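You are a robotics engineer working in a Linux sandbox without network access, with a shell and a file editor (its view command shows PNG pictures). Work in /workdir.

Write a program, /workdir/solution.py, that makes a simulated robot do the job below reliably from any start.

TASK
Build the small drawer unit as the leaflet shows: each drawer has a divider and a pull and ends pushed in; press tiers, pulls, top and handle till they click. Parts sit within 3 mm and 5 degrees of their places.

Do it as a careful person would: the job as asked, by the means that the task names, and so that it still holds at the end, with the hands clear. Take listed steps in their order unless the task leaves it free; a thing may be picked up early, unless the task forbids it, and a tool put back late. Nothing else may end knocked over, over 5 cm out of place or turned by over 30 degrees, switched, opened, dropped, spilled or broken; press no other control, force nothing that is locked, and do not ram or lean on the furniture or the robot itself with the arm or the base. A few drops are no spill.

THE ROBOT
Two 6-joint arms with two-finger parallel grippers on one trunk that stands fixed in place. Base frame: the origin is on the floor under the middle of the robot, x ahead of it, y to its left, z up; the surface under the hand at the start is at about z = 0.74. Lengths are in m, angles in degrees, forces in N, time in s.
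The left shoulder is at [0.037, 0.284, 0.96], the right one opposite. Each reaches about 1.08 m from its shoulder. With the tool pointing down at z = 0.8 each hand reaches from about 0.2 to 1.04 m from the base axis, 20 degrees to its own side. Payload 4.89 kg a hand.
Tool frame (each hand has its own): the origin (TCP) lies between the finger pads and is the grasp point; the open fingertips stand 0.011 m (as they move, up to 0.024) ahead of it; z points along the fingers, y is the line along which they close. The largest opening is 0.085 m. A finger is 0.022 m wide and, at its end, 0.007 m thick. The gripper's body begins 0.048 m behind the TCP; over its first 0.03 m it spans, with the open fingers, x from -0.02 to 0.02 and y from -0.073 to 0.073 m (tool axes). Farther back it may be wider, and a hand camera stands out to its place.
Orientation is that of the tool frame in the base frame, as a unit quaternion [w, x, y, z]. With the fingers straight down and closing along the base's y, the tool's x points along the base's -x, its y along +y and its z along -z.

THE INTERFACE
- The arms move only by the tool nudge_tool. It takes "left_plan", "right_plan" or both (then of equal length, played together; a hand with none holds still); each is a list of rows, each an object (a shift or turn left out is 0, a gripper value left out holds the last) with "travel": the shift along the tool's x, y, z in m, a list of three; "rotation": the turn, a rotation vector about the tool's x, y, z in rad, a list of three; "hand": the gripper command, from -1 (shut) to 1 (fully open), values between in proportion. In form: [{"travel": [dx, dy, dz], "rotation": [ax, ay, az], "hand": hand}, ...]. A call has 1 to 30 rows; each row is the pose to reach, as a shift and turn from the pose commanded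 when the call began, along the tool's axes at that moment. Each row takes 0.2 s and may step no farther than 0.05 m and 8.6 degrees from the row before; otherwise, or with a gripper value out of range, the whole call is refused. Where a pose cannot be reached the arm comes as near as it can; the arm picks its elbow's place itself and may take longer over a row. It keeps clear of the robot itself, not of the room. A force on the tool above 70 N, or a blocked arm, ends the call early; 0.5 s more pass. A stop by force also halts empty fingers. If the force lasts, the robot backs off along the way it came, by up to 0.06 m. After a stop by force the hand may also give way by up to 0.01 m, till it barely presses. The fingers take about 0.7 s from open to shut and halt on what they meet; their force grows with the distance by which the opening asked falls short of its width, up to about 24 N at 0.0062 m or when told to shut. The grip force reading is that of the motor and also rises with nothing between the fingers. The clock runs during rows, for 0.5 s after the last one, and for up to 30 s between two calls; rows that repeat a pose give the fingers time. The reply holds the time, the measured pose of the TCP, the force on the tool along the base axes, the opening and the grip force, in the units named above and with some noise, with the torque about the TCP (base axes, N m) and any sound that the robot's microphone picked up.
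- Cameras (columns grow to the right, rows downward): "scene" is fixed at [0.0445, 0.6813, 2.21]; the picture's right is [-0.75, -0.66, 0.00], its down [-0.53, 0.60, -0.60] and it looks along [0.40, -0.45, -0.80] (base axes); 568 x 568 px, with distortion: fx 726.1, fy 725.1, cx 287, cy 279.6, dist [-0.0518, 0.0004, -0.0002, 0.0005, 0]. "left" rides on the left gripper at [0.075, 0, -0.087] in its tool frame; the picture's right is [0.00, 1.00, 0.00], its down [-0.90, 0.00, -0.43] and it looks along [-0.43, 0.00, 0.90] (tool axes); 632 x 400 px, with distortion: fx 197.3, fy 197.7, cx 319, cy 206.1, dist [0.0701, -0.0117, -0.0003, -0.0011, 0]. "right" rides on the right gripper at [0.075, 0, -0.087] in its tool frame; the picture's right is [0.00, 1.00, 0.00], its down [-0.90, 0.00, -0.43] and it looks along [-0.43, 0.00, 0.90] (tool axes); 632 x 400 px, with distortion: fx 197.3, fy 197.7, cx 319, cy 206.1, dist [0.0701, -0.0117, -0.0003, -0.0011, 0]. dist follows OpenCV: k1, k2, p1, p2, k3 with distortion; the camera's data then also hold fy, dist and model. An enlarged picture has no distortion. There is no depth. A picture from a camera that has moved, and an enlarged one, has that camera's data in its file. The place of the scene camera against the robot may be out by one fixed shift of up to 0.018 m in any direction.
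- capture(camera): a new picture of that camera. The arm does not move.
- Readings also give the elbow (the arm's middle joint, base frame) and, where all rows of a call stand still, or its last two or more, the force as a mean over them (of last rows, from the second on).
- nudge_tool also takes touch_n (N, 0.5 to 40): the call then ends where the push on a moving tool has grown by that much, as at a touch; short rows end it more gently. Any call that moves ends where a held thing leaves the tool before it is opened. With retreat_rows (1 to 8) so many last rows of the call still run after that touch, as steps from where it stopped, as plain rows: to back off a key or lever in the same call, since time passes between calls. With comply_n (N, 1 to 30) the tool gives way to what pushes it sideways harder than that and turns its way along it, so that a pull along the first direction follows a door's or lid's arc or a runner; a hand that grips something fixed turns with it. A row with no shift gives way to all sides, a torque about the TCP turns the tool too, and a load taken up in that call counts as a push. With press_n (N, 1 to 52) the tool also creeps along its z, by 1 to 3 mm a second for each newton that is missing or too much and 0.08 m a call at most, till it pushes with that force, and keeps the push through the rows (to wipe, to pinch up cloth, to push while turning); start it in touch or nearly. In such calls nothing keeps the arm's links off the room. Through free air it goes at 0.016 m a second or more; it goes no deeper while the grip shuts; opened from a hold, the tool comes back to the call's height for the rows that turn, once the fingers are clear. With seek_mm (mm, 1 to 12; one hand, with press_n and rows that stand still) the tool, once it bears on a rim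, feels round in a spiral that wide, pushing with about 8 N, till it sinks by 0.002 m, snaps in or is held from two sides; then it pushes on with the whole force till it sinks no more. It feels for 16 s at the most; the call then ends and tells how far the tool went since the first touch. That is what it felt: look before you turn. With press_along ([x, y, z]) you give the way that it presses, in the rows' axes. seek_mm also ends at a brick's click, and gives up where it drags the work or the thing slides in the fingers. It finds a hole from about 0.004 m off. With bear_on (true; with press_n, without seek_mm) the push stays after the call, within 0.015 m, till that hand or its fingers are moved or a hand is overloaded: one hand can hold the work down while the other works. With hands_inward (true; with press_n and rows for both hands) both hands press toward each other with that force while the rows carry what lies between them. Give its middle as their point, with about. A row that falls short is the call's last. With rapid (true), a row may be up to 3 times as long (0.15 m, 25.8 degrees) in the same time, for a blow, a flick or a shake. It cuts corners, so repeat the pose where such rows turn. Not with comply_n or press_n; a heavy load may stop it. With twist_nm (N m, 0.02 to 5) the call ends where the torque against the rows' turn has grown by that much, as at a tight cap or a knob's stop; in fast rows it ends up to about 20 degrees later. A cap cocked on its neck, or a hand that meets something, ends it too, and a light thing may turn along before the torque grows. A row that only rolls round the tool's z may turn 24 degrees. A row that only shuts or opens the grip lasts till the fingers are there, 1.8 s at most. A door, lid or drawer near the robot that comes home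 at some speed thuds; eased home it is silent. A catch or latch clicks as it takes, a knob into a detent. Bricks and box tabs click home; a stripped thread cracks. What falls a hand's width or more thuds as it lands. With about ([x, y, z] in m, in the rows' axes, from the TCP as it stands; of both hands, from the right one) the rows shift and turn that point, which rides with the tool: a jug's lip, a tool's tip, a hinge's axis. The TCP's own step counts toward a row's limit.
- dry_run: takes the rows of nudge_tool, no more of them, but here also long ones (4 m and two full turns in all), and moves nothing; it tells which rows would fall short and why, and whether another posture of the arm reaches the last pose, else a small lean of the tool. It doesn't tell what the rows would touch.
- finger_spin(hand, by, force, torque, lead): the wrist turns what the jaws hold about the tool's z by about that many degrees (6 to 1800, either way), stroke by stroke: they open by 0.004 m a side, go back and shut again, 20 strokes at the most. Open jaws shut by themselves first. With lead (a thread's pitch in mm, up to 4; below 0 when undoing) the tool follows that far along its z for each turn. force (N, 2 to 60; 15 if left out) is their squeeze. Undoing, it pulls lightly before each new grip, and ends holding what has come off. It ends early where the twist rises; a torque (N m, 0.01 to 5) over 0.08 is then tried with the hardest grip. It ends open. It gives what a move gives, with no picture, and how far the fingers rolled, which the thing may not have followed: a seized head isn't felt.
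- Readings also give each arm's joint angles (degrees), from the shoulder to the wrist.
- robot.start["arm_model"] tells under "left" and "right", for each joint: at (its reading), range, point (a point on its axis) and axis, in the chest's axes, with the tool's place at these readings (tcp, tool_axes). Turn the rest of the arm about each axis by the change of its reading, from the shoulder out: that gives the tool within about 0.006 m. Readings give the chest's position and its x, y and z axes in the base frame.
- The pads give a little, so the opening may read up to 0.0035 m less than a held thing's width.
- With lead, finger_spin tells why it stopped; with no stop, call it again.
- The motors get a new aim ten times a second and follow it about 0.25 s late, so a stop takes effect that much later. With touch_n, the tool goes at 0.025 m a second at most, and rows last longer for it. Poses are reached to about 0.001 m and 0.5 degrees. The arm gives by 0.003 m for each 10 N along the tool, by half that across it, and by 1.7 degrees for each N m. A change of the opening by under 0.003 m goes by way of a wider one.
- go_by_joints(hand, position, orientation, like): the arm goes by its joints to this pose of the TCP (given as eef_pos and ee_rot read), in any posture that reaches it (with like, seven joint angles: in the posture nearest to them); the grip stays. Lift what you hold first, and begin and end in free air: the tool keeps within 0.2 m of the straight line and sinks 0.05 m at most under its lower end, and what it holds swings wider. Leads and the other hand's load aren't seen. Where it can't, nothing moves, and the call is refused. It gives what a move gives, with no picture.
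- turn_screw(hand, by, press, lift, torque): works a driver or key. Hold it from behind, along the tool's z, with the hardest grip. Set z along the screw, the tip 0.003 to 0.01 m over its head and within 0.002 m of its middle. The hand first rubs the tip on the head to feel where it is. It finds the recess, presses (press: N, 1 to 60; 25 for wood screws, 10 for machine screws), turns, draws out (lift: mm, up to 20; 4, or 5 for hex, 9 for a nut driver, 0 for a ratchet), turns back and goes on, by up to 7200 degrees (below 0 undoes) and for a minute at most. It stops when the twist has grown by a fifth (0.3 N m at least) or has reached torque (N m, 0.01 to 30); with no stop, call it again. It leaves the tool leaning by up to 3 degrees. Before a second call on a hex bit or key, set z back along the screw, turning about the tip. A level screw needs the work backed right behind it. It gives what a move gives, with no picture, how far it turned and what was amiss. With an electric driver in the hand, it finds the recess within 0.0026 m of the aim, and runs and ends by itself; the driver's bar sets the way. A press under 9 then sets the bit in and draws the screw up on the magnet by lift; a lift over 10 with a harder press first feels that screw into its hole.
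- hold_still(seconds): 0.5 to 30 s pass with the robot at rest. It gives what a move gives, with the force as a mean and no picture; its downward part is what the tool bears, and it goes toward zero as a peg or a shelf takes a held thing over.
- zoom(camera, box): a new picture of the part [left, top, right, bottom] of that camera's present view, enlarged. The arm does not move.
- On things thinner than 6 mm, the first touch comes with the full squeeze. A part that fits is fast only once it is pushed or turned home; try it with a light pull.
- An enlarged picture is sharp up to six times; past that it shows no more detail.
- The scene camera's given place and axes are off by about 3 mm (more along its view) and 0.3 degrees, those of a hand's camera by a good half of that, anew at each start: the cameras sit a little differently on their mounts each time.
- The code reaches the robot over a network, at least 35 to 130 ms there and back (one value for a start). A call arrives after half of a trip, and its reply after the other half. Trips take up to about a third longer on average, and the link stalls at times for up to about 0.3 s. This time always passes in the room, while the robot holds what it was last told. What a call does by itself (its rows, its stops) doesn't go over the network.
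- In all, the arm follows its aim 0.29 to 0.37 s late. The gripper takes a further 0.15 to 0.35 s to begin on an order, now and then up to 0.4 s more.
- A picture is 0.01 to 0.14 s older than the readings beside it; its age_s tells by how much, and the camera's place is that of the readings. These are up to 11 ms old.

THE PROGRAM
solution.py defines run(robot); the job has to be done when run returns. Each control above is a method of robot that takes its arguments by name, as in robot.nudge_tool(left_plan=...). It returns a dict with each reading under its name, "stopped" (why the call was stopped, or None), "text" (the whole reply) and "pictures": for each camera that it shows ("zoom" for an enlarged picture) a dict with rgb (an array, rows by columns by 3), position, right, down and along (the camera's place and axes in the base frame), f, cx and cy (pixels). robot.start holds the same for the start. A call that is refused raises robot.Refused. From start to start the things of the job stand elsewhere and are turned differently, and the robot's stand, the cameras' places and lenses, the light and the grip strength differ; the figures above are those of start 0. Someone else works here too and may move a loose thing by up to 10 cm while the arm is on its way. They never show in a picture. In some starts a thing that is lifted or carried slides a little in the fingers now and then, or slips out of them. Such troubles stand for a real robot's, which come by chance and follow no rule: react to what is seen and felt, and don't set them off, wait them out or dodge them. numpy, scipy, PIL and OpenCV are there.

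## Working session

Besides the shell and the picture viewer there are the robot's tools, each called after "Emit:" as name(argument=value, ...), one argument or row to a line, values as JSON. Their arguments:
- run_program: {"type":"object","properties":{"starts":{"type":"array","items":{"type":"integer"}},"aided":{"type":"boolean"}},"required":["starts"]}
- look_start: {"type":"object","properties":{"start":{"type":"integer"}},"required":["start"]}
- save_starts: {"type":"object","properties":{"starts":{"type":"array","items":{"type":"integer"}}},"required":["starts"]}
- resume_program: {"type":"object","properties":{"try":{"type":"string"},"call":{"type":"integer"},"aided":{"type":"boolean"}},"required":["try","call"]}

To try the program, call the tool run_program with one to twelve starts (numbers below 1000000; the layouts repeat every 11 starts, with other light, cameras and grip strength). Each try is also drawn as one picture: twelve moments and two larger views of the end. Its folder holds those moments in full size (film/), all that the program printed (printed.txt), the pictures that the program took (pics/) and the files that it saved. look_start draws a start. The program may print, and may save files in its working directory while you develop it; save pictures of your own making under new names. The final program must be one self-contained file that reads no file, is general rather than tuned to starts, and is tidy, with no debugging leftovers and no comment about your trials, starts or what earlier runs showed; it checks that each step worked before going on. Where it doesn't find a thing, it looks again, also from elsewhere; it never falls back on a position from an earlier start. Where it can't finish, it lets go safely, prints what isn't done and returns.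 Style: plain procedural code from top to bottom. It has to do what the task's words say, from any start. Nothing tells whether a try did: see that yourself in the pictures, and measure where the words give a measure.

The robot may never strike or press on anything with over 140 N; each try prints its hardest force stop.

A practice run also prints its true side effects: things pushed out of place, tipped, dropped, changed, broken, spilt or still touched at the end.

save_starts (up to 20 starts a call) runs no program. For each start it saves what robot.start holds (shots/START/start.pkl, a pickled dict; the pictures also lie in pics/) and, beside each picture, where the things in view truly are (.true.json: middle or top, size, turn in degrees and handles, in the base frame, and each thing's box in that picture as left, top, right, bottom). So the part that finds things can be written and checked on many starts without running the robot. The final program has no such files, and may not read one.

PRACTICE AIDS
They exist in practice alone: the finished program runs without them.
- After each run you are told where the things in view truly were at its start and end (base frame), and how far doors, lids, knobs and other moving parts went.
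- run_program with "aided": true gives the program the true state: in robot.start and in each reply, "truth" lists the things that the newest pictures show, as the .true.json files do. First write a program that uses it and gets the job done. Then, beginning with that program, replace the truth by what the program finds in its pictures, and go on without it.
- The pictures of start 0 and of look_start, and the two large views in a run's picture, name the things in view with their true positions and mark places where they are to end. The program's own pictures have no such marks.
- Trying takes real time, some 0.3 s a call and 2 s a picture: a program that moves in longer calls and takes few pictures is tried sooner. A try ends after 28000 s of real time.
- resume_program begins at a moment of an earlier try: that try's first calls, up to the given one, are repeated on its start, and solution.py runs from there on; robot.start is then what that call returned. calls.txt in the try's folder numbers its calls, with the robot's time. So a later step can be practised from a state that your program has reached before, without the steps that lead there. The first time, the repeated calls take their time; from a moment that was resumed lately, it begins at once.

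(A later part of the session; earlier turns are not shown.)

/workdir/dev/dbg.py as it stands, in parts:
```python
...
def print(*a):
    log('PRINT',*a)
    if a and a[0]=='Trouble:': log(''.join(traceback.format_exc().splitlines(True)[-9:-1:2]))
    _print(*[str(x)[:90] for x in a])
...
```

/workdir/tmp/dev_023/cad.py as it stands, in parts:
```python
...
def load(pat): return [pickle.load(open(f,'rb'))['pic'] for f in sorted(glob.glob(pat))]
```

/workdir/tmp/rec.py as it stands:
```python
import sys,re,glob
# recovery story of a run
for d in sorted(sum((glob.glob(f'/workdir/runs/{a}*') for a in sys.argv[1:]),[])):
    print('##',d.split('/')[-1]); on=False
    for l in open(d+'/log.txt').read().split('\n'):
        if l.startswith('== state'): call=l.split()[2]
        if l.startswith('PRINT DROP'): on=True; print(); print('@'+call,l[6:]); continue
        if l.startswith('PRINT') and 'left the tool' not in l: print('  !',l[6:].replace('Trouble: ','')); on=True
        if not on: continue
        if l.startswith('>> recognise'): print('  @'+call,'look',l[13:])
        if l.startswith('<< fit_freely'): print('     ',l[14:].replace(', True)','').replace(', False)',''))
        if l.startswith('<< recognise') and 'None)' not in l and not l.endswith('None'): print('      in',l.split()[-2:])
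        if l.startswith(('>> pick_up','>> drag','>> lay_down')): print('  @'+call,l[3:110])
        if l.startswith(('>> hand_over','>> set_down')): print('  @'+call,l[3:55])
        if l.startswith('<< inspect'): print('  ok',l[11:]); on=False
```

```bash
cd /workdir && python tmp/rec.py 024 | cut -c1-190
```

```text
## 024_start2

@51 DROP pull 1 11
  @82 look ([775.0, -125.0, 742.0], [([772.0, -120.0, 751.0], 94.0, 90)])
      ([0.73, 0.94, 652.06], [771.5, -120.8, 751.3], [0.82, 0.58, 0.02], 'gap', 1.2
  @82 drag ('pull 1', [-7.5, -29.0, -0.0])
  @97 look ([764.0, -150.0, 751.0], [([765.0, -127.0, 751.0], 98.0, 90)])
      ([0.69, 0.88, 631.35], [764.7, -127.3, 751.2], [0.81, 0.58, -0.0], 'gap', 1.2
  @97 drag ('pull 1', [-9.1, -28.6, -0.0])
  @111 look ([756.0, -156.0, 751.0], [([763.0, -128.0, 751.0], 102.0, 90)])
      ([0.69, 0.89, 610.72], [763.3, -128.9, 751.0], [0.82, 0.58, 0.0], 'gap', 1.0
  @111 drag ('pull 1', [-9.4, -28.5, -0.0])
  @125 look ([754.0, -157.0, 751.0], [([761.0, -143.0, 751.0], 109.0, 90)])
      ([0.66, 0.86, 609.79], [761.4, -142.8, 750.0], [0.81, 0.58, 0.03], 'gap', -0.2
  @125 hand_over ('pull 1', 'right', [805.4, -105.6, 902.2,
  @125 pick_up ('pull 1', 'right', 'tilt', 21, 'w', 17.8, [25.0, 4.0, 9.0], 0.0)
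  ok ('pull 1', [0.1, 0.2, 0.7, -0.53, -0.04, -0.35])

@152 DROP divider 1 3
  @183 look ([905.0, 145.0, 742.0], [([907.0, 136.0, 741.0], -92.0, 90), ([903.0, 238.0, 761.0], -83.0, 0)])
      ([0.81, 0.83, 603.53], [907.4, 136.2, 740.1], [-0.0, 1.0, 0.02], 'gap', -0.3
  @183 hand_over ('divider 1', 'left', [887.5, 116.9, 860.4
  @183 pick_up ('divider 1', 'left', 'tilt', 1, 'w', 30.0, [-30.0, 25.0, 15.0], 0.0)
  ok ('divider 1', [0.0, 1.0, -0.0, 2.23, -0.14, -0.01])

@263 DROP divider 2 2
  @295 look ([890.0, 210.0, 763.0], [([888.0, 208.0, 771.0], -84.0, 0), ([938.0, 242.0, 761.0], -83.0, 0)])
      ([0.76, 0.78, 526.79], [888.0, 208.8, 770.0], [0.0, -0.01, -1.0], 'gap', 0.2
  @295 hand_over ('divider 2', 'left', [799.5, -96.5, 895.7
  @295 pick_up ('divider 2', 'left', 'tilt', 1, 'w', 2.9, [-0.0, 0.0, -4.0], 0.0)
  @311 hand_over ('divider 2', 'right', [777.0, -76.9, 870.
  ok ('divider 2', [-0.4, -0.2, 0.3, -1.34, -0.4, -0.01])

@398 DROP divider 3 2
  @431 look ([940.0, 230.0, 763.0], [([939.0, 235.0, 761.0], -83.0, 0)])
      ([0.84, 0.87, 480.17], [938.5, 234.9, 760.5], [0.0, 0.01, 1.0], 'gap', -6.9
  @439 look ([840.0, 15.0, 826.0], [([808.0, -39.0, 761.0], -90.0, 0), ([808.0, -40.0, 805.0], 89.0, 180)])
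      ([0.63, 0.41, 150.92], [818.8, 9.1, 843.9], [-0.01, 0.0, 1.0], 'gap', -2.3
      in ["'yellow", "tier')"]
  @439 drag ('divider 3', [-21.2, -48.3, 0.0])
  ! the fingertips can't get there
  @461 look ([830.0, 10.0, 833.0], [([808.0, -39.0, 761.0], -90.0, 0), ([808.0, -40.0, 805.0], 89.0, 180)])
      ([0.42, 0.53, 134.42], [813.7, -17.4, 868.3], [-0.48, 0.81, -0.34], 'gap', -0.7
  @469 look ([765.0, 10.0, 833.0], [([808.0, -39.0, 761.0], -90.0, 0), ([808.0, -40.0, 805.0], 89.0, 180)])
      ([0.33, 0.29, 54.19], [830.7, 28.0, 885.9], [-1.0, 0.01, -0.02], 'gap', 7.8
  @478 look ([795.0, -105.0, 812.0], [([808.0, -39.0, 761.0], -90.0, 0), ([808.0, -40.0, 805.0], 89.0, 180)])
      ([0.44, 0.39, 65.7], [732.0, -43.6, 829.8], [1.0, 0.04, 0.05], 'gap', -2.3
  @486 look ([750.0, -55.0, 826.0], [([808.0, -39.0, 761.0], -90.0, 0), ([808.0, -40.0, 805.0], 89.0, 180)])
      ([0.75, 0.65, 273.86], [786.5, 4.5, 851.8], [0.0, 0.02, 1.0], 'gap', 0.0
      in ["'yellow", "tier')"]
  @486 drag ('divider 3', [11.0, -43.9, -0.0])
  @499 look ([798.0, -39.0, 852.0], [([808.0, -38.0, 761.0], -90.0, 0), ([808.0, -39.0, 805.0], 89.0, 180)])
      ([0.53, 0.5, 154.06], [799.0, 23.6, 820.8], [-0.05, -0.77, 0.64], 'gap', 0.0
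  @499 drag ('divider 3', [0.7, 30.0, -0.0])
  @512 look ([800.0, 54.0, 821.0], [([808.0, -39.0, 805.0], 89.0, 180)])
      ([0.48, 0.23, 154.79], [849.3, 15.2, 809.4], [1.0, -0.0, 0.0], 'gap', -3.6
  ! the divider 3 is not seen after sliding it
  @534 look ([830.0, 15.0, 826.0], [([808.0, -38.0, 761.0], -90.0, 0), ([808.0, -39.0, 805.0], 89.0, 180)])
      ([0.72, 0.42, 152.38], [840.4, 7.9, 807.0], [-1.0, 0.0, 0.0], 'gap', -1.8
      in ["'purple", "tier')"]
  @534 drag ('divider 3', [-42.8, -46.7, 0.0])
  ! the fingertips can't get there
  @556 look ([835.0, 10.0, 833.0], [([808.0, -38.0, 761.0], -90.0, 0), ([808.0, -39.0, 805.0], 89.0, 180)])
      ([0.39, 0.47, 109.83], [824.6, -8.7, 859.9], [-0.49, -0.8, 0.35], 'gap', -3.6
  @564 look ([770.0, 15.0, 826.0], [([808.0, -38.0, 761.0], -90.0, 0), ([808.0, -39.0, 805.0], 89.0, 180)])
      ([0.43, 0.68, 44.06], [826.2, -1.5, 905.4], [-1.0, -0.03, 0.02], 'gap', -0.1
  @572 look ([845.0, -85.0, 833.0], [([808.0, -38.0, 761.0], -90.0, 0), ([808.0, -39.0, 805.0], 89.0, 180)])
      ([0.94, 0.38, 95.95], [814.9, -86.5, 843.7], [0.01, -0.04, 1.0], 'gap', -3.6
      in ["'yellow", "tier')"]
  @572 pick_up ('divider 3', 'right', 'tilt', 6, 'w', 2.9, [10.0, 0.0, 39.0], 1.6)
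  ! the divider 3 is not where it was
  @590 pick_up ('divider 3', 'right', 'tilt', 2, 'w', 2.9, [12.0, 0.0, 38.0], 1.7)
  ! the divider 3 is not where it was
  ! SKIP ('divider', 'drawer 2') ['divider 3']
  @607 pick_up ('top tray', 'left', 'tilt', 20, 'w', 3.0, [48.0, 30.0, 31.0], 2.2)

@607 DROP top tray 7
  @638 look ([865.0, -15.0, 868.0], [([841.0, -17.0, 883.0], -92.0, 6)])
      ([0.49, 0.88, 649.02], [839.8, -19.9, 882.6], [-0.07, 0.07, 1.0], 'gap', 1.5
  @646 look ([1050.0, 85.0, 805.0], [([1005.0, 111.0, 748.0], -35.0, 180)])
      ([0.28, 0.96, 45.76], [1132.3, 120.7, 784.3], [0.54, 0.1, -0.84], 'gap', 0.0
  @654 look ([1055.0, -25.0, 805.0], [])
      ([0.45, 0.92, 447.1], [1070.7, -32.4, 782.0], [0.62, 0.17, -0.77], 'gap', -9.9
  @662 look ([760.0, -40.0, 903.0], [])
      ([0.55, 0.72, 534.18], [798.4, -38.1, 860.6], [0.05, -0.0, 1.0], 'gap', -5.1
  ! no top tray is to be seen
  @684 look ([1000.0, 90.0, 749.0], [([1005.0, 111.0, 748.0], -35.0, 180)])
      ([0.83, 0.93, 808.46], [1006.0, 110.6, 747.1], [0.0, -0.0, -1.0], 'gap', 0.1
  @684 drag ('top tray', [16.1, -25.3, 0.0])
  ! the fingertips can't get there
  @698 drag ('top tray', [16.1, -25.3, 0.0])
  ! the fingertips can't get there
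  @712 drag ('top tray', [16.1, -25.3, 0.0])
  ! the fingertips can't get there
  @726 drag ('top tray', [16.1, -25.3, 0.0])
  ! the fingertips can't get there
  ! Not done: top tray, handle, pushing the drawers in
## 024_start5

@66 DROP divider 3 7
  @99 look ([770.0, -70.0, 749.0], [([756.0, -58.0, 777.0], -74.0, 25)])
      ([0.55, 0.95, 118.92], [776.6, -76.6, 828.9], [-0.99, 0.11, 0.08], 'gap', 16.0
  @107 look ([790.0, 75.0, 742.0], [])
      ([0.63, 0.67, 208.28], [777.9, 70.0, 759.0], [0.0, -0.03, -1.0], 'gap', 0.1
  @107 set_down ('yellow tier', [720.0, -240.0, 739.1, -0.0
  @107 pick_up ('yellow tier', 'right', 'tilt', 0, 'w', 3.0, [48.0, 4.0, 42.0], 2.1)

@107 DROP yellow tier 5
  @139 look ([720.0, -210.0, 742.0], [([718.0, -213.0, 765.0], -91.0, 0)])
      ([0.75, 0.94, 1314.85], [718.0, -213.5, 763.4], [-0.0, 0.0, 1.0], 'gap', -0.8
  @147 look ([750.0, -70.0, 742.0], [([738.0, -67.0, 747.0], -31.0, 90)])
      ([0.77, 0.7, 301.53], [738.0, -67.0, 747.0], [-0.0, 1.0, 0.0], 'gap', 1.0
      in ["'drawer", "2')"]
  @147 set_down ('yellow tier', [720.0, -255.0, 739.1, -0.0
  @147 pick_up ('yellow tier', 'right', 'tilt', 0, 'w', 3.0, [0.0, 64.0, 42.0], 0.6)
  @159 drag ('divider 3', [0.3, 6.8, 0.0])
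  @172 look ([738.0, -60.0, 747.0], [([738.0, -66.0, 747.0], -31.0, 90)])
      ([0.85, 0.77, 350.35], [738.1, -65.3, 747.1], [0.0, -1.0, 0.03], 'gap', 0.6
      in ["'drawer", "2')"]
  @172 drag ('divider 3', [0.3, 5.2, 0.0])
  @185 look ([738.0, -60.0, 747.0], [([737.0, -63.0, 747.0], -31.0, 90)])
      ([0.83, 0.4, 372.37], [737.8, -62.2, 746.9], [0.0, -1.0, 0.04], 'gap', 0.3
      in ["'drawer", "2')"]
  @185 drag ('divider 3', [0.5, 2.0, 0.0])
  @199 look ([738.0, -60.0, 747.0], [([737.0, -61.0, 747.0], -31.0, 90)])
      ([0.84, 0.44, 373.95], [737.3, -60.4, 746.7], [0.0, -1.0, 0.04], 'gap', 0.0
      in ["'drawer", "2')"]
  @199 drag ('divider 3', [1.0, 0.2, 0.0])
  @213 look ([738.0, -60.0, 747.0], [([738.0, -61.0, 747.0], -31.0, 90)])
      ([0.8, 0.42, 346.93], [737.8, -60.3, 747.0], [-0.0, -1.0, -0.01], 'gap', 0.9
      in ["'drawer", "2')"]
  @213 drag ('divider 3', [0.6, 0.2, 0.0])
  @227 look ([738.0, -60.0, 747.0], [([738.0, -61.0, 747.0], -31.0, 90)])
      ([0.84, 0.44, 368.79], [738.5, -60.1, 746.7], [-0.0, -1.0, -0.04], 'gap', 0.1
      in ["'drawer", "2')"]
  ! SKIP ('divider', 'drawer 2') ['divider 3']
  @227 pick_up ('purple tier', 'left', 'tilt', 0, 'w', 3.0, [-48.0, 4.0, 42.0], 0.9)
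  ok ('purple tier', [0.4, -0.1, -0.1, -0.1, -0.18, 0.01])

@264 DROP pull 2 6
  @295 look ([835.0, -175.0, 742.0], [([833.0, -169.0, 752.0], -96.0, 90)])
      ([0.63, 0.87, 594.36], [833.2, -168.7, 750.9], [-0.01, -1.0, -0.0], 'gap', 0.3
  @295 hand_over ('pull 2', 'right', [712.6, -18.1, 884.6, 
  @295 pick_up ('pull 2', 'right', 'tilt', 1, 'w', 31.8, [0.0, -14.0, 9.0], 0.0)
  ! the pull 2 does not go onto its seat
  ! the pull 2 does not go onto its seat
  @444 lay_down left
  @472 look ([725.0, 120.0, 742.0], [([719.0, 119.0, 749.0], 90.0, 180)])
      ([0.69, 0.85, 797.36], [720.0, 119.4, 748.1], [-0.0, 0.0, -1.0], 'gap', 0.1
  @472 hand_over ('pull 2', 'left', [760.2, -2.9, 934.7, 10
  @472 pick_up ('pull 2', 'left', 'tilt', 0, 'w', 24.0, [0.0, 0.0, -10.0], 0.0)
  @489 set_down ('pull 2', [705.0, 90.0, 739.1, 0.0, 0.0, 3
  @496 pick_up ('pull 2', 'left', 'tilt', 0, 'w', 24.0, [0.0, 0.0, 27.0], 0.3)
  ok ('pull 2', [-0.2, -0.0, 1.1, -0.15, -0.01, -0.12])

@520 DROP divider 2 1
  @551 look ([865.0, 250.0, 756.0], [([841.0, 255.0, 761.0], -109.0, 0), ([861.0, 247.0, 757.0], -110.0, 90)])
      ([0.73, 0.92, 410.78], [860.8, 247.1, 756.6], [0.0, 1.0, 0.01], 'gap', -0.1
  @551 drag ('divider 2', [-28.6, 9.1, 0.0])
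  ! the fingertips can't get there
  @565 drag ('divider 2', [-28.7, 8.6, 0.0])
  ! the fingertips can't get there
  @579 drag ('divider 2', [-28.8, 8.5, 0.0])
  ! the fingertips can't get there
  ! SKIP ('divider', 'drawer 1') ['divider 2']
  @593 pick_up ('yellow tier', 'right', 'tilt', 0, 'w', 3.0, [48.0, 4.0, 42.0], 0.1)
  ok ('yellow tier', [0.0, -0.3, 1.8, -0.03, -0.07, -0.09])

@644 DROP pull 3 2
  @677 look ([1045.0, -290.0, 742.0], [([1041.0, -292.0, 749.0], 88.0, 180)])
      ([0.63, 0.88, 576.34], [1041.8, -292.1, 748.5], [-0.0, 0.01, 1.0], 'gap', 0.3
  @677 pick_up ('pull 3', 'right', 'tilt', 26, 'w', 13.3, [-0.0, -20.0, 29.0], 4.1)
  ! the pull 3 does not go onto its seat
  @741 lay_down right
  @771 look ([725.0, 120.0, 742.0], [([719.0, 121.0, 749.0], 89.0, 180)])
      ([0.64, 0.83, 689.99], [720.3, 121.2, 748.2], [-0.0, -0.0, -1.0], 'gap', 0.0
  @771 hand_over ('pull 3', 'left', [721.3, 5.8, 1068.0, 10
  @771 pick_up ('pull 3', 'left', 'tilt', 0, 'w', 24.0, [0.0, 0.0, -10.0], 0.0)
  @788 set_down ('pull 3', [675.0, 90.0, 739.1, 0.0, 0.0, 3
  @795 pick_up ('pull 3', 'left', 'tilt', 0, 'w', 24.0, [0.0, 0.0, 27.0], 0.3)
  ok ('pull 3', [-0.0, 0.2, 1.2, -0.5, -0.49, 0.02])

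@811 DROP divider 1 9
  @842 look ([855.0, 245.0, 756.0], [([857.0, 248.0, 757.0], -109.0, 90)])
      ([0.74, 0.91, 555.44], [857.5, 248.0, 756.9], [0.0, -1.0, 0.01], 'gap', 0.2
  @842 hand_over ('divider 1', 'left', [868.5, 174.5, 915.7
  @842 pick_up ('divider 1', 'left', 'tilt', 0, 'w', 30.0, [20.0, -25.0, 15.0], 0.0)
  ok ('divider 1', [0.9, -0.1, 2.7, 1.12, -0.34, 0.08])

@868 DROP top tray 4
  @900 look ([890.0, 20.0, 742.0], [([882.0, 18.0, 748.0], 44.0, 0)])
      ([0.79, 0.91, 1515.86], [882.3, 18.4, 747.5], [0.0, 0.0, 1.0], 'gap', 0.3
  @900 pick_up ('top tray', 'left', 'tilt', 5, 'w', 3.0, [-2.0, -64.0, 30.0], 0.8)
  ok ('top tray', [0.4, -0.4, 1.8, -0.12, -0.09, 0.09])

@923 DROP handle 11
## 024_start7

@63 DROP pull 3 5
  @94 look ([780.0, -160.0, 742.0], [([780.0, -162.0, 752.0], -102.0, 90)])
      ([0.61, 0.87, 489.5], [779.9, -162.3, 750.9], [-0.01, -1.0, -0.0], 'gap', 0.3
  @94 set_down ('pull 3', [780.0, -375.0, 739.2, 0.0, 0.0,
  @94 pick_up ('pull 3', 'right', 'tilt', 30, 'w', 31.8, [-0.0, -13.0, 22.0], 8.6)
  @107 pick_up ('pull 3', 'right', 'tilt', 0, 'w', 24.0, [0.0, 0.0, 27.0], 0.3)
  ok ('pull 3', [0.2, 0.4, 0.5, 0.31, -0.75, -0.44])

@123 DROP divider 1 2
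  @155 look ([785.0, 105.0, 749.0], [([780.0, 102.0, 763.0], -78.0, 90)])
      ([0.36, 0.72, 84.63], [790.9, 103.1, 746.0], [-0.11, -0.99, 0.02], 'gap', -2.5
  @163 look ([690.0, 0.0, 742.0], [])
      ([0.6, 0.31, 99.32], [677.1, 19.9, 755.9], [0.01, -0.0, -1.0], 'gap', -2.1
  @171 look ([1090.0, 450.0, 812.0], [])
      ([0.29, 0.77, 36.78], [1092.4, 477.8, 795.5], [0.42, 0.23, -0.88], 'gap', 0.0
  @179 look ([1155.0, 465.0, 763.0], [])
      ([0.76, 0.85, 605.59], [1143.1, 522.5, 753.0], [0.08, -0.26, 0.96], 'gap', -4.2
  @179 pick_up ('divider 2', 'left', 'tilt', 0, 'w', 2.9, [0.0, 0.0, 38.0], 0.0)

@179 DROP divider 2 5
  @211 look ([785.0, 105.0, 749.0], [([780.0, 102.0, 763.0], -78.0, 90), ([773.0, 13.0, 764.0], -91.0, 90)])
      ([0.48, 0.84, 191.94], [781.0, 90.7, 762.9], [-0.53, -0.78, 0.34], 'gap', -4.7
  @219 look ([770.0, 5.0, 763.0], [([780.0, 102.0, 763.0], -78.0, 90), ([773.0, 13.0, 764.0], -91.0, 90)])
      ([0.67, 0.75, 377.33], [773.5, 17.1, 766.0], [-0.39, -0.92, 0.04], 'gap', -1.4
      in ["'drawer", "1')"]
  @227 look ([785.0, 105.0, 749.0], [([780.0, 102.0, 763.0], -78.0, 90), ([773.0, 13.0, 764.0], -91.0, 90)])
      ([0.65, 0.79, 362.79], [780.1, 101.0, 763.4], [0.52, 0.85, 0.0], 'gap', 0.0
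  @227 hand_over ('divider 1', 'left', [732.6, 64.6, 850.3,
  @227 pick_up ('divider 1', 'left', 'tilt', 8, 'w', 30.0, [-36.0, -24.0, 15.0], 0.0)
  ! the fingers met something on their way to the divider 1
  @246 hand_over ('divider 1', 'right', [721.0, -136.1, 871
  @246 pick_up ('divider 1', 'right', 'tilt', 8, 'w', 30.0, [-36.0, -24.0, 15.0], 0.0)
  ! the fingers did not close on the divider 1
  ! SKIP ('divider', 'drawer 1') ['divider 1', 'divider 2']
  @267 pick_up ('purple tier', 'left', 'tilt', 0, 'w', 3.0, [48.0, 4.0, 42.0], 0.1)
  ok ('purple tier', [-0.4, -0.4, 0.4, 0.09, 0.3, -0.07])

@282 DROP drawer 2 6
  @314 look ([700.0, -125.0, 742.0], [([695.0, -116.0, 758.0], 124.0, 0)])
      ([0.73, 0.99, 1018.09], [695.3, -115.9, 757.7], [-0.0, -0.0, 1.0], 'gap', 0.3
  @314 pick_up ('drawer 2', 'right', 'tilt', 15, 'w', 2.4, [-6.0, -62.0, 33.0], 1.6)
  ok ('drawer 2', [-0.4, -0.6, 0.8, 0.08, -0.02, -0.35])

@332 DROP pull 2 7
  @363 look ([730.0, -90.0, 742.0], [([729.0, -86.0, 751.0], 93.0, 90)])
      ([0.64, 0.92, 538.37], [728.7, -85.6, 751.2], [-0.81, 0.59, 0.01], 'gap', 0.7
  @363 hand_over ('pull 2', 'right', [692.1, 61.8, 868.1, -
  @363 pick_up ('pull 2', 'right', 'tilt', 21, 'w', 17.8, [-25.0, 4.0, 9.0], 0.0)
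  ok ('pull 2', [0.3, 0.1, 0.4, 0.92, 1.11, -0.06])
  ! the divider 2 has been moved
  @405 hand_over ('divider 2', 'left', [720.4, 175.2, 864.9
  @405 pick_up ('divider 2', 'left', 'tilt', 1, 'w', 30.0, [-21.0, 16.0, 15.0], 0.0)
  ! the divider 2 has been moved
  @430 look ([785.0, 95.0, 742.0], [([779.0, 108.0, 741.0], -74.0, 90), ([780.0, 10.0, 747.0], -91.0, 90)])
      ([0.82, 0.79, 565.05], [779.3, 108.3, 740.8], [0.0, -1.0, -0.01], 'gap', 0.0
  @430 hand_over ('divider 2', 'left', [736.8, 8.6, 863.1, 
  @430 pick_up ('divider 2', 'left', 'tilt', 0, 'w', 30.0, [-20.0, -25.0, 15.0], 0.0)
  ok ('divider 2', [1.1, 1.3, 0.2, 2.44, -0.16, 0.02])

@492 DROP pull 1 3
  @524 look ([645.0, -315.0, 742.0], [([643.0, -311.0, 749.0], -36.0, 180)])
      ([0.64, 0.84, 709.21], [642.2, -311.7, 748.0], [-0.0, -0.0, -1.0], 'gap', -0.3
  @524 hand_over ('pull 1', 'right', [830.9, -153.2, 1016.0
  @524 pick_up ('pull 1', 'right', 'tilt', 0, 'w', 24.0, [-0.0, 0.0, -10.0], 0.0)
  @539 set_down ('pull 1', [795.0, -150.0, 739.2, 0.0, 0.0,
  @546 pick_up ('pull 1', 'right', 'tilt', 0, 'w', 24.0, [0.0, 0.0, 27.0], 0.6)
  ok ('pull 1', [-0.1, 0.3, 0.9, 0.13, -0.19, -0.01])

@564 DROP divider 3 3
  @596 look ([910.0, 185.0, 756.0], [([911.0, 187.0, 757.0], -76.0, 90)])
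      ([0.78, 0.81, 595.65], [910.7, 186.8, 757.0], [0.0, 1.0, -0.01], 'gap', 0.2
  @596 hand_over ('divider 3', 'left', [737.2, -190.6, 847.
  @596 pick_up ('divider 3', 'left', 'tilt', 1, 'w', 30.0, [-30.0, 18.0, 15.0], 0.0)
  ok ('divider 3', [0.7, -1.3, 0.4, -2.32, -0.4, -0.06])

@628 DROP top tray 2
  @660 look ([910.0, 30.0, 742.0], [([911.0, 30.0, 748.0], 33.0, 0)])
      ([0.73, 0.9, 1284.31], [910.3, 30.6, 747.1], [0.0, 0.0, 1.0], 'gap', -0.3
  @660 pick_up ('top tray', 'left', 'tilt', 5, 'w', 3.0, [18.0, 64.0, 30.0], 1.7)
  ok ('top tray', [0.2, -0.2, 2.0, 0.0, 0.08, 0.06])

@683 DROP handle 4
  @714 look ([860.0, -65.0, 742.0], [([844.0, -60.0, 746.0], 112.0, 90)])
      ([0.59, 0.96, 378.19], [843.7, -59.9, 745.3], [0.0, -1.0, 0.0], 'gap', 0.4
  @714 hand_over ('handle', 'right', [750.5, 121.1, 898.6, 
  @714 pick_up ('handle', 'right', 'tilt', 30, 'w', 9.3, [13.0, -22.0, 36.0], 0.0)
  ok ('handle', [0.8, -0.6, 2.3, 0.35, -0.49, -0.23])
  ! Done.
## 024_start8

@64 DROP pull 2 1
  @96 look ([845.0, -360.0, 770.0], [([793.0, -400.0, 749.0], -64.0, 0), ([850.0, -369.0, 749.0], 53.0, 0)])
      ([0.81, 0.9, 856.14], [849.6, -368.3, 748.9], [-0.0, -0.0, 1.0], 'gap', 0.0
  @96 pick_up ('pull 2', 'right', 'tilt', 0, 'w', 24.0, [0.0, 0.0, 27.0], 0.5)
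  ok ('pull 2', [-0.6, 0.1, 0.8, 0.27, -0.55, -0.35])

@112 DROP divider 1 3
  @145 look ([780.0, 5.0, 742.0], [([773.0, 1.0, 747.0], 46.0, 90)])
      ([0.79, 0.62, 327.97], [772.7, 1.2, 746.6], [-0.0, -1.0, -0.01], 'gap', 0.2
      in ["'drawer", "1')"]
  @145 drag ('divider 1', [16.8, 0.9, 0.0])
  @159 look ([789.0, 2.0, 747.0], [([785.0, 1.0, 747.0], 46.0, 90)])
      ([0.8, 0.53, 374.83], [785.3, 1.3, 746.8], [-0.0, -1.0, 0.01], 'gap', -0.5
      in ["'drawer", "1')"]
  @159 drag ('divider 1', [4.2, 0.7, 0.0])
  @173 look ([789.0, 2.0, 747.0], [([788.0, 1.0, 747.0], 46.0, 90)])
      ([0.8, 0.54, 373.05], [787.7, 1.3, 746.7], [0.0, -1.0, -0.01], 'gap', 0.2
      in ["'drawer", "1')"]
  @173 drag ('divider 1', [1.8, 0.7, 0.0])
  @187 look ([789.0, 2.0, 747.0], [([788.0, 2.0, 747.0], 46.0, 90)])
      ([0.86, 0.56, 368.65], [788.2, 1.9, 746.7], [-0.0, -1.0, -0.05], 'gap', -0.3
      in ["'drawer", "1')"]
  @187 drag ('divider 1', [1.3, 0.1, 0.0])
  @201 look ([789.0, 2.0, 747.0], [([788.0, 2.0, 747.0], 46.0, 90)])
      ([0.8, 0.53, 372.57], [788.3, 1.8, 746.8], [0.0, 1.0, 0.01], 'gap', 0.4
      in ["'drawer", "1')"]
  @201 drag ('divider 1', [1.1, 0.3, 0.0])
  @215 look ([789.0, 2.0, 747.0], [([789.0, 2.0, 747.0], 47.0, 90)])
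      ([0.85, 0.6, 368.15], [789.1, 1.6, 746.8], [-0.0, -1.0, 0.05], 'gap', -0.2
      in ["'drawer", "1')"]
  @215 drag ('divider 1', [0.4, 0.4, 0.0])
  @229 look ([789.0, 2.0, 747.0], [([789.0, 3.0, 747.0], 47.0, 90)])
      ([0.87, 0.59, 376.88], [789.0, 2.3, 746.5], [-0.0, -1.0, 0.05], 'gap', -0.5
      in ["'drawer", "1')"]
  @229 drag ('divider 1', [0.5, -0.3, 0.0])
  @243 look ([789.0, 2.0, 746.0], [([789.0, 2.0, 747.0], 47.0, 90)])
      ([0.87, 0.6, 371.21], [789.0, 2.4, 746.5], [-0.0, -1.0, -0.05], 'gap', -0.5
      in ["'drawer", "1')"]
  ! SKIP ('divider', 'drawer 1') ['divider 1']
  @243 pick_up ('purple tier', 'left', 'tilt', 0, 'w', 3.0, [-48.0, 4.0, 42.0], 1.0)
  ok ('purple tier', [-0.3, -0.4, 0.1, 0.04, 0.16, 0.12])

@278 DROP pull 3 9
  @309 look ([785.0, -65.0, 742.0], [([781.0, -65.0, 752.0], 127.0, 90), ([731.0, 4.0, 770.0], -90.0, 0)])
      ([0.66, 0.61, 554.08], [780.5, -64.9, 752.8], [-0.01, 1.0, -0.0], 'gap', 0.9
  @309 drag ('pull 3', [-8.8, -28.7, -0.0])
  @322 look ([772.0, -94.0, 753.0], [([781.0, -65.0, 752.0], 127.0, 90)])
      ([0.73, 0.66, 639.78], [780.9, -65.0, 753.0], [0.15, 0.99, 0.0], 'gap', 1.4
  @322 drag ('pull 3', [-8.6, -28.7, -0.0])
  @337 look ([772.0, -94.0, 753.0], [([779.0, -64.0, 752.0], 126.0, 90)])
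      ([0.73, 0.7, 417.7], [779.3, -63.7, 752.4], [-0.01, 1.0, 0.01], 'gap', -0.3
  @337 drag ('pull 3', [-9.4, -28.5, -0.0])
  @351 look ([770.0, -92.0, 752.0], [([780.0, -63.0, 752.0], 125.0, 90)])
      ([0.71, 0.75, 387.26], [779.8, -63.6, 753.1], [0.09, 1.0, -0.01], 'gap', -0.2
  @351 drag ('pull 3', [-9.2, -28.6, -0.0])
  @365 look ([771.0, -92.0, 753.0], [([779.0, -64.0, 752.0], 125.0, 90)])
      ([0.71, 0.72, 400.89], [778.7, -63.8, 752.6], [0.06, 1.0, 0.01], 'gap', -0.1
  @365 drag ('pull 3', [-9.6, -28.4, -0.0])
  @379 look ([769.0, -92.0, 753.0], [([779.0, -63.0, 752.0], 124.0, 90)])
      ([0.46, 0.64, 195.68], [781.2, -62.4, 765.6], [0.21, -0.93, -0.3], 'gap', 0.3
  ! the pull 3 is not seen after sliding it
  @401 look ([785.0, -65.0, 742.0], [([779.0, -63.0, 752.0], 124.0, 90), ([731.0, 4.0, 770.0], -90.0, 0)])
      ([0.7, 0.61, 561.36], [779.2, -63.5, 753.0], [-0.09, 1.0, 0.0], 'gap', -0.2
  @401 drag ('pull 3', [-9.5, -28.5, -0.0])
  @414 look ([770.0, -92.0, 753.0], [([779.0, -63.0, 752.0], 124.0, 90)])
      ([0.7, 0.67, 554.26], [778.9, -63.3, 752.9], [0.08, 1.0, 0.02], 'gap', -0.4
  @414 drag ('pull 3', [-9.6, -28.4, -0.0])
  @429 look ([769.0, -92.0, 753.0], [([778.0, -64.0, 752.0], 123.0, 90)])
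      ([0.74, 0.69, 383.32], [778.4, -63.8, 752.9], [-0.07, 1.0, 0.02], 'gap', -0.0
  ! SKIP ('pull', 'drawer 2') ['pull 3']
  @429 pick_up ('divider 2', 'left', 'tilt', 0, 'w', 2.9, [0.0, 0.0, 38.0], 0.7)

@429 DROP divider 2 4
  @461 look ([820.0, 105.0, 742.0], [([825.0, 122.0, 751.0], 61.0, 108)])
      ([0.56, 0.79, 243.13], [825.0, 122.5, 743.6], [0.12, 0.98, -0.14], 'gap', -7.6
  @469 look ([815.0, -60.0, 763.0], [([789.0, 3.0, 747.0], 47.0, 90)])
      ([0.68, 0.7, 126.01], [783.3, -31.3, 786.1], [0.0, -1.0, -0.05], 'gap', -3.4
      in ["'purple", "tier')"]
  @469 drag ('divider 2', [18.4, 34.6, 0.0])
  @482 look ([802.0, 3.0, 786.0], [([798.0, 18.0, 747.0], 46.0, 90)])
      ([0.48, 0.62, 85.96], [802.6, -40.1, 794.7], [-0.02, -0.44, -0.9], 'gap', -1.1
  ! the divider 2 is not seen after sliding it
  @505 look ([805.0, -45.0, 756.0], [([798.0, 18.0, 747.0], 46.0, 90)])
      ([0.49, 0.82, 120.03], [834.8, -34.0, 757.7], [0.01, 0.06, 1.0], 'gap', -2.1
  @514 look ([810.0, 95.0, 742.0], [([798.0, 18.0, 747.0], 46.0, 90), ([825.0, 122.0, 751.0], 61.0, 108)])
      ([0.57, 0.76, 232.22], [824.4, 122.4, 747.7], [0.1, 0.99, 0.07], 'gap', -4.9
  @523 look ([870.0, -35.0, 777.0], [([798.0, 18.0, 747.0], 46.0, 90)])
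      ([0.39, 0.85, 119.73], [822.7, -49.6, 774.9], [0.04, -0.0, -1.0], 'gap', 3.2
  @531 look ([865.0, 445.0, 812.0], [])
      ([0.76, 1.0, 77.74], [1179.7, 384.8, 788.1], [-0.12, -0.99, -0.06], 'gap', 0.0
  @531 drag ('divider 2', [-18.0, -24.0, -0.0])
  ! the fingertips can't get there
  @553 look ([1130.0, 395.0, 777.0], [])
      ([0.5, 0.95, 292.65], [1159.1, 424.9, 739.6], [0.0, -1.0, 0.02], 'gap', -1.7
  @553 drag ('divider 2', [-16.1, -25.3, -0.0])
  ! the fingertips can't get there
  @575 look ([1165.0, 415.0, 756.0], [])
      ([0.51, 0.96, 302.57], [1165.3, 422.1, 745.1], [-0.01, -1.0, 0.02], 'gap', 3.5
  ! SKIP ('divider', 'drawer 2') ['divider 2']
  @575 pick_up ('yellow tier', 'right', 'tilt', 30, 'w', 3.0, [12.0, 64.0, 43.0], 3.6)
  ok ('yellow tier', [-0.3, -0.5, 1.1, 0.02, -0.1, 0.08])

@616 DROP pull 1 15
  @648 look ([830.0, -305.0, 742.0], [([828.0, -306.0, 752.0], 132.0, 90)])
      ([0.67, 0.9, 690.36], [828.3, -306.0, 751.4], [0.0, -1.0, -0.0], 'gap', 0.7
  @648 set_down ('pull 1', [825.0, -315.0, 739.4, 0.0, 0.0,
  @648 pick_up ('pull 1', 'right', 'tilt', 30, 'w', 31.8, [-0.0, -13.0, 22.0], 6.7)
  @660 pick_up ('pull 1', 'right', 'tilt', 0, 'w', 24.0, [0.0, 0.0, 27.0], 0.3)
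  ! the pull 1 does not go onto its seat
  ! the pull 1 does not go onto its seat
  @799 lay_down right
  @827 look ([785.0, -165.0, 742.0], [([779.0, -165.0, 749.0], 90.0, 180)])
      ([0.62, 0.88, 622.81], [780.2, -164.8, 748.3], [-0.0, -0.01, -1.0], 'gap', -0.2
  @827 hand_over ('pull 1', 'right', [764.4, 62.1, 996.4, 1
  @827 pick_up ('pull 1', 'right', 'tilt', 0, 'w', 24.0, [-0.0, 0.0, -10.0], 0.0)
```

```bash
cd /workdir && python - <<'E'
import pickle
m=pickle.load(open('runs/024_start5/meta.pkl','rb'))
x=[q for q in m if q['call']<=300][-1]
for t in x['truth']: print(t)
E
```

```text
{'name': 'grey tier', 'centre': [0.743, -0.061, 0.765], 'size': [0.116, 0.13, 0.05], 'yaw': -90.0, 'tilt': 0, 'foot_top_z': [0.74, 0.79]}
{'name': 'frosted drawer', 'centre': [0.741, -0.061, 0.761], 'size': [0.09, 0.126, 0.036], 'yaw': -91.0, 'tilt': 0, 'foot_top_z': [0.743, 0.779]}
{'name': 'drawer divider', 'centre': [0.84, 0.255, 0.761], 'size': [0.084, 0.003, 0.03], 'yaw': -109.0, 'tilt': 0, 'foot_top_z': [0.746, 0.776]}
{'name': 'frosted drawer', 'centre': [0.742, -0.061, 0.805], 'size': [0.09, 0.126, 0.036], 'yaw': -90.0, 'tilt': 0, 'foot_top_z': [0.787, 0.823]}
{'name': 'drawer divider', 'centre': [0.873, 0.244, 0.761], 'size': [0.084, 0.003, 0.03], 'yaw': -109.0, 'tilt': 0, 'foot_top_z': [0.746, 0.776]}
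{'name': 'frosted drawer', 'centre': [0.922, -0.136, 0.758], 'size': [0.09, 0.126, 0.036], 'yaw': -104.0, 'tilt': 0, 'foot_top_z': [0.74, 0.776]}
{'name': 'drawer divider', 'centre': [0.74, -0.061, 0.747], 'size': [0.084, 0.003, 0.03], 'yaw': -31.0, 'tilt': 90, 'foot_top_z': [0.746, 0.749]}
{'name': 'purple tier', 'centre': [0.743, -0.061, 0.809], 'size': [0.116, 0.13, 0.05], 'yaw': -90.0, 'tilt': 0, 'foot_top_z': [0.784, 0.834]}
{'name': 'yellow tier', 'centre': [0.721, -0.255, 0.765], 'size': [0.116, 0.13, 0.05], 'yaw': -90.0, 'tilt': 0, 'foot_top_z': [0.74, 0.79]}
{'name': 'top tray', 'centre': [0.917, 0.053, 0.748], 'size': [0.116, 0.13, 0.016], 'yaw': 27.0, 'tilt': 0, 'foot_top_z': [0.74, 0.756]}
{'name': 'carry handle', 'centre': [0.942, 0.22, 0.767], 'size': [0.073, 0.012, 0.041], 'yaw': -109.0, 'tilt': 0, 'foot_top_z': [0.747, 0.788]}
{'name': 'drawer pull', 'centre': [0.671, -0.06, 0.77], 'size': [0.032, 0.024, 0.018], 'yaw': -91.0, 'tilt': 0, 'foot_top_z': [0.761, 0.779]}
{'name': 'drawer pull', 'centre': [0.986, -0.263, 0.749], 'size': [0.032, 0.024, 0.018], 'yaw': 68.0, 'tilt': 0, 'foot_top_z': [0.74, 0.758]}
{'name': 'drawer pull', 'centre': [0.833, -0.169, 0.752], 'size': [0.032, 0.024, 0.018], 'yaw': -96.0, 'tilt': 90, 'foot_top_z': [0.74, 0.764]}
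{'name': 'boxwood sprig', 'centre': [0.667, 0.387, 0.771], 'size': [0.043, 0.043, 0.055], 'yaw': -90.0, 'tilt': 0, 'foot_top_z': [0.744, 0.799]}
{'name': 'yellow grass sprig', 'centre': [0.667, 0.453, 0.771], 'size': [0.043, 0.043, 0.055], 'yaw': -90.0, 'tilt': 0, 'foot_top_z': [0.744, 0.799]}
```

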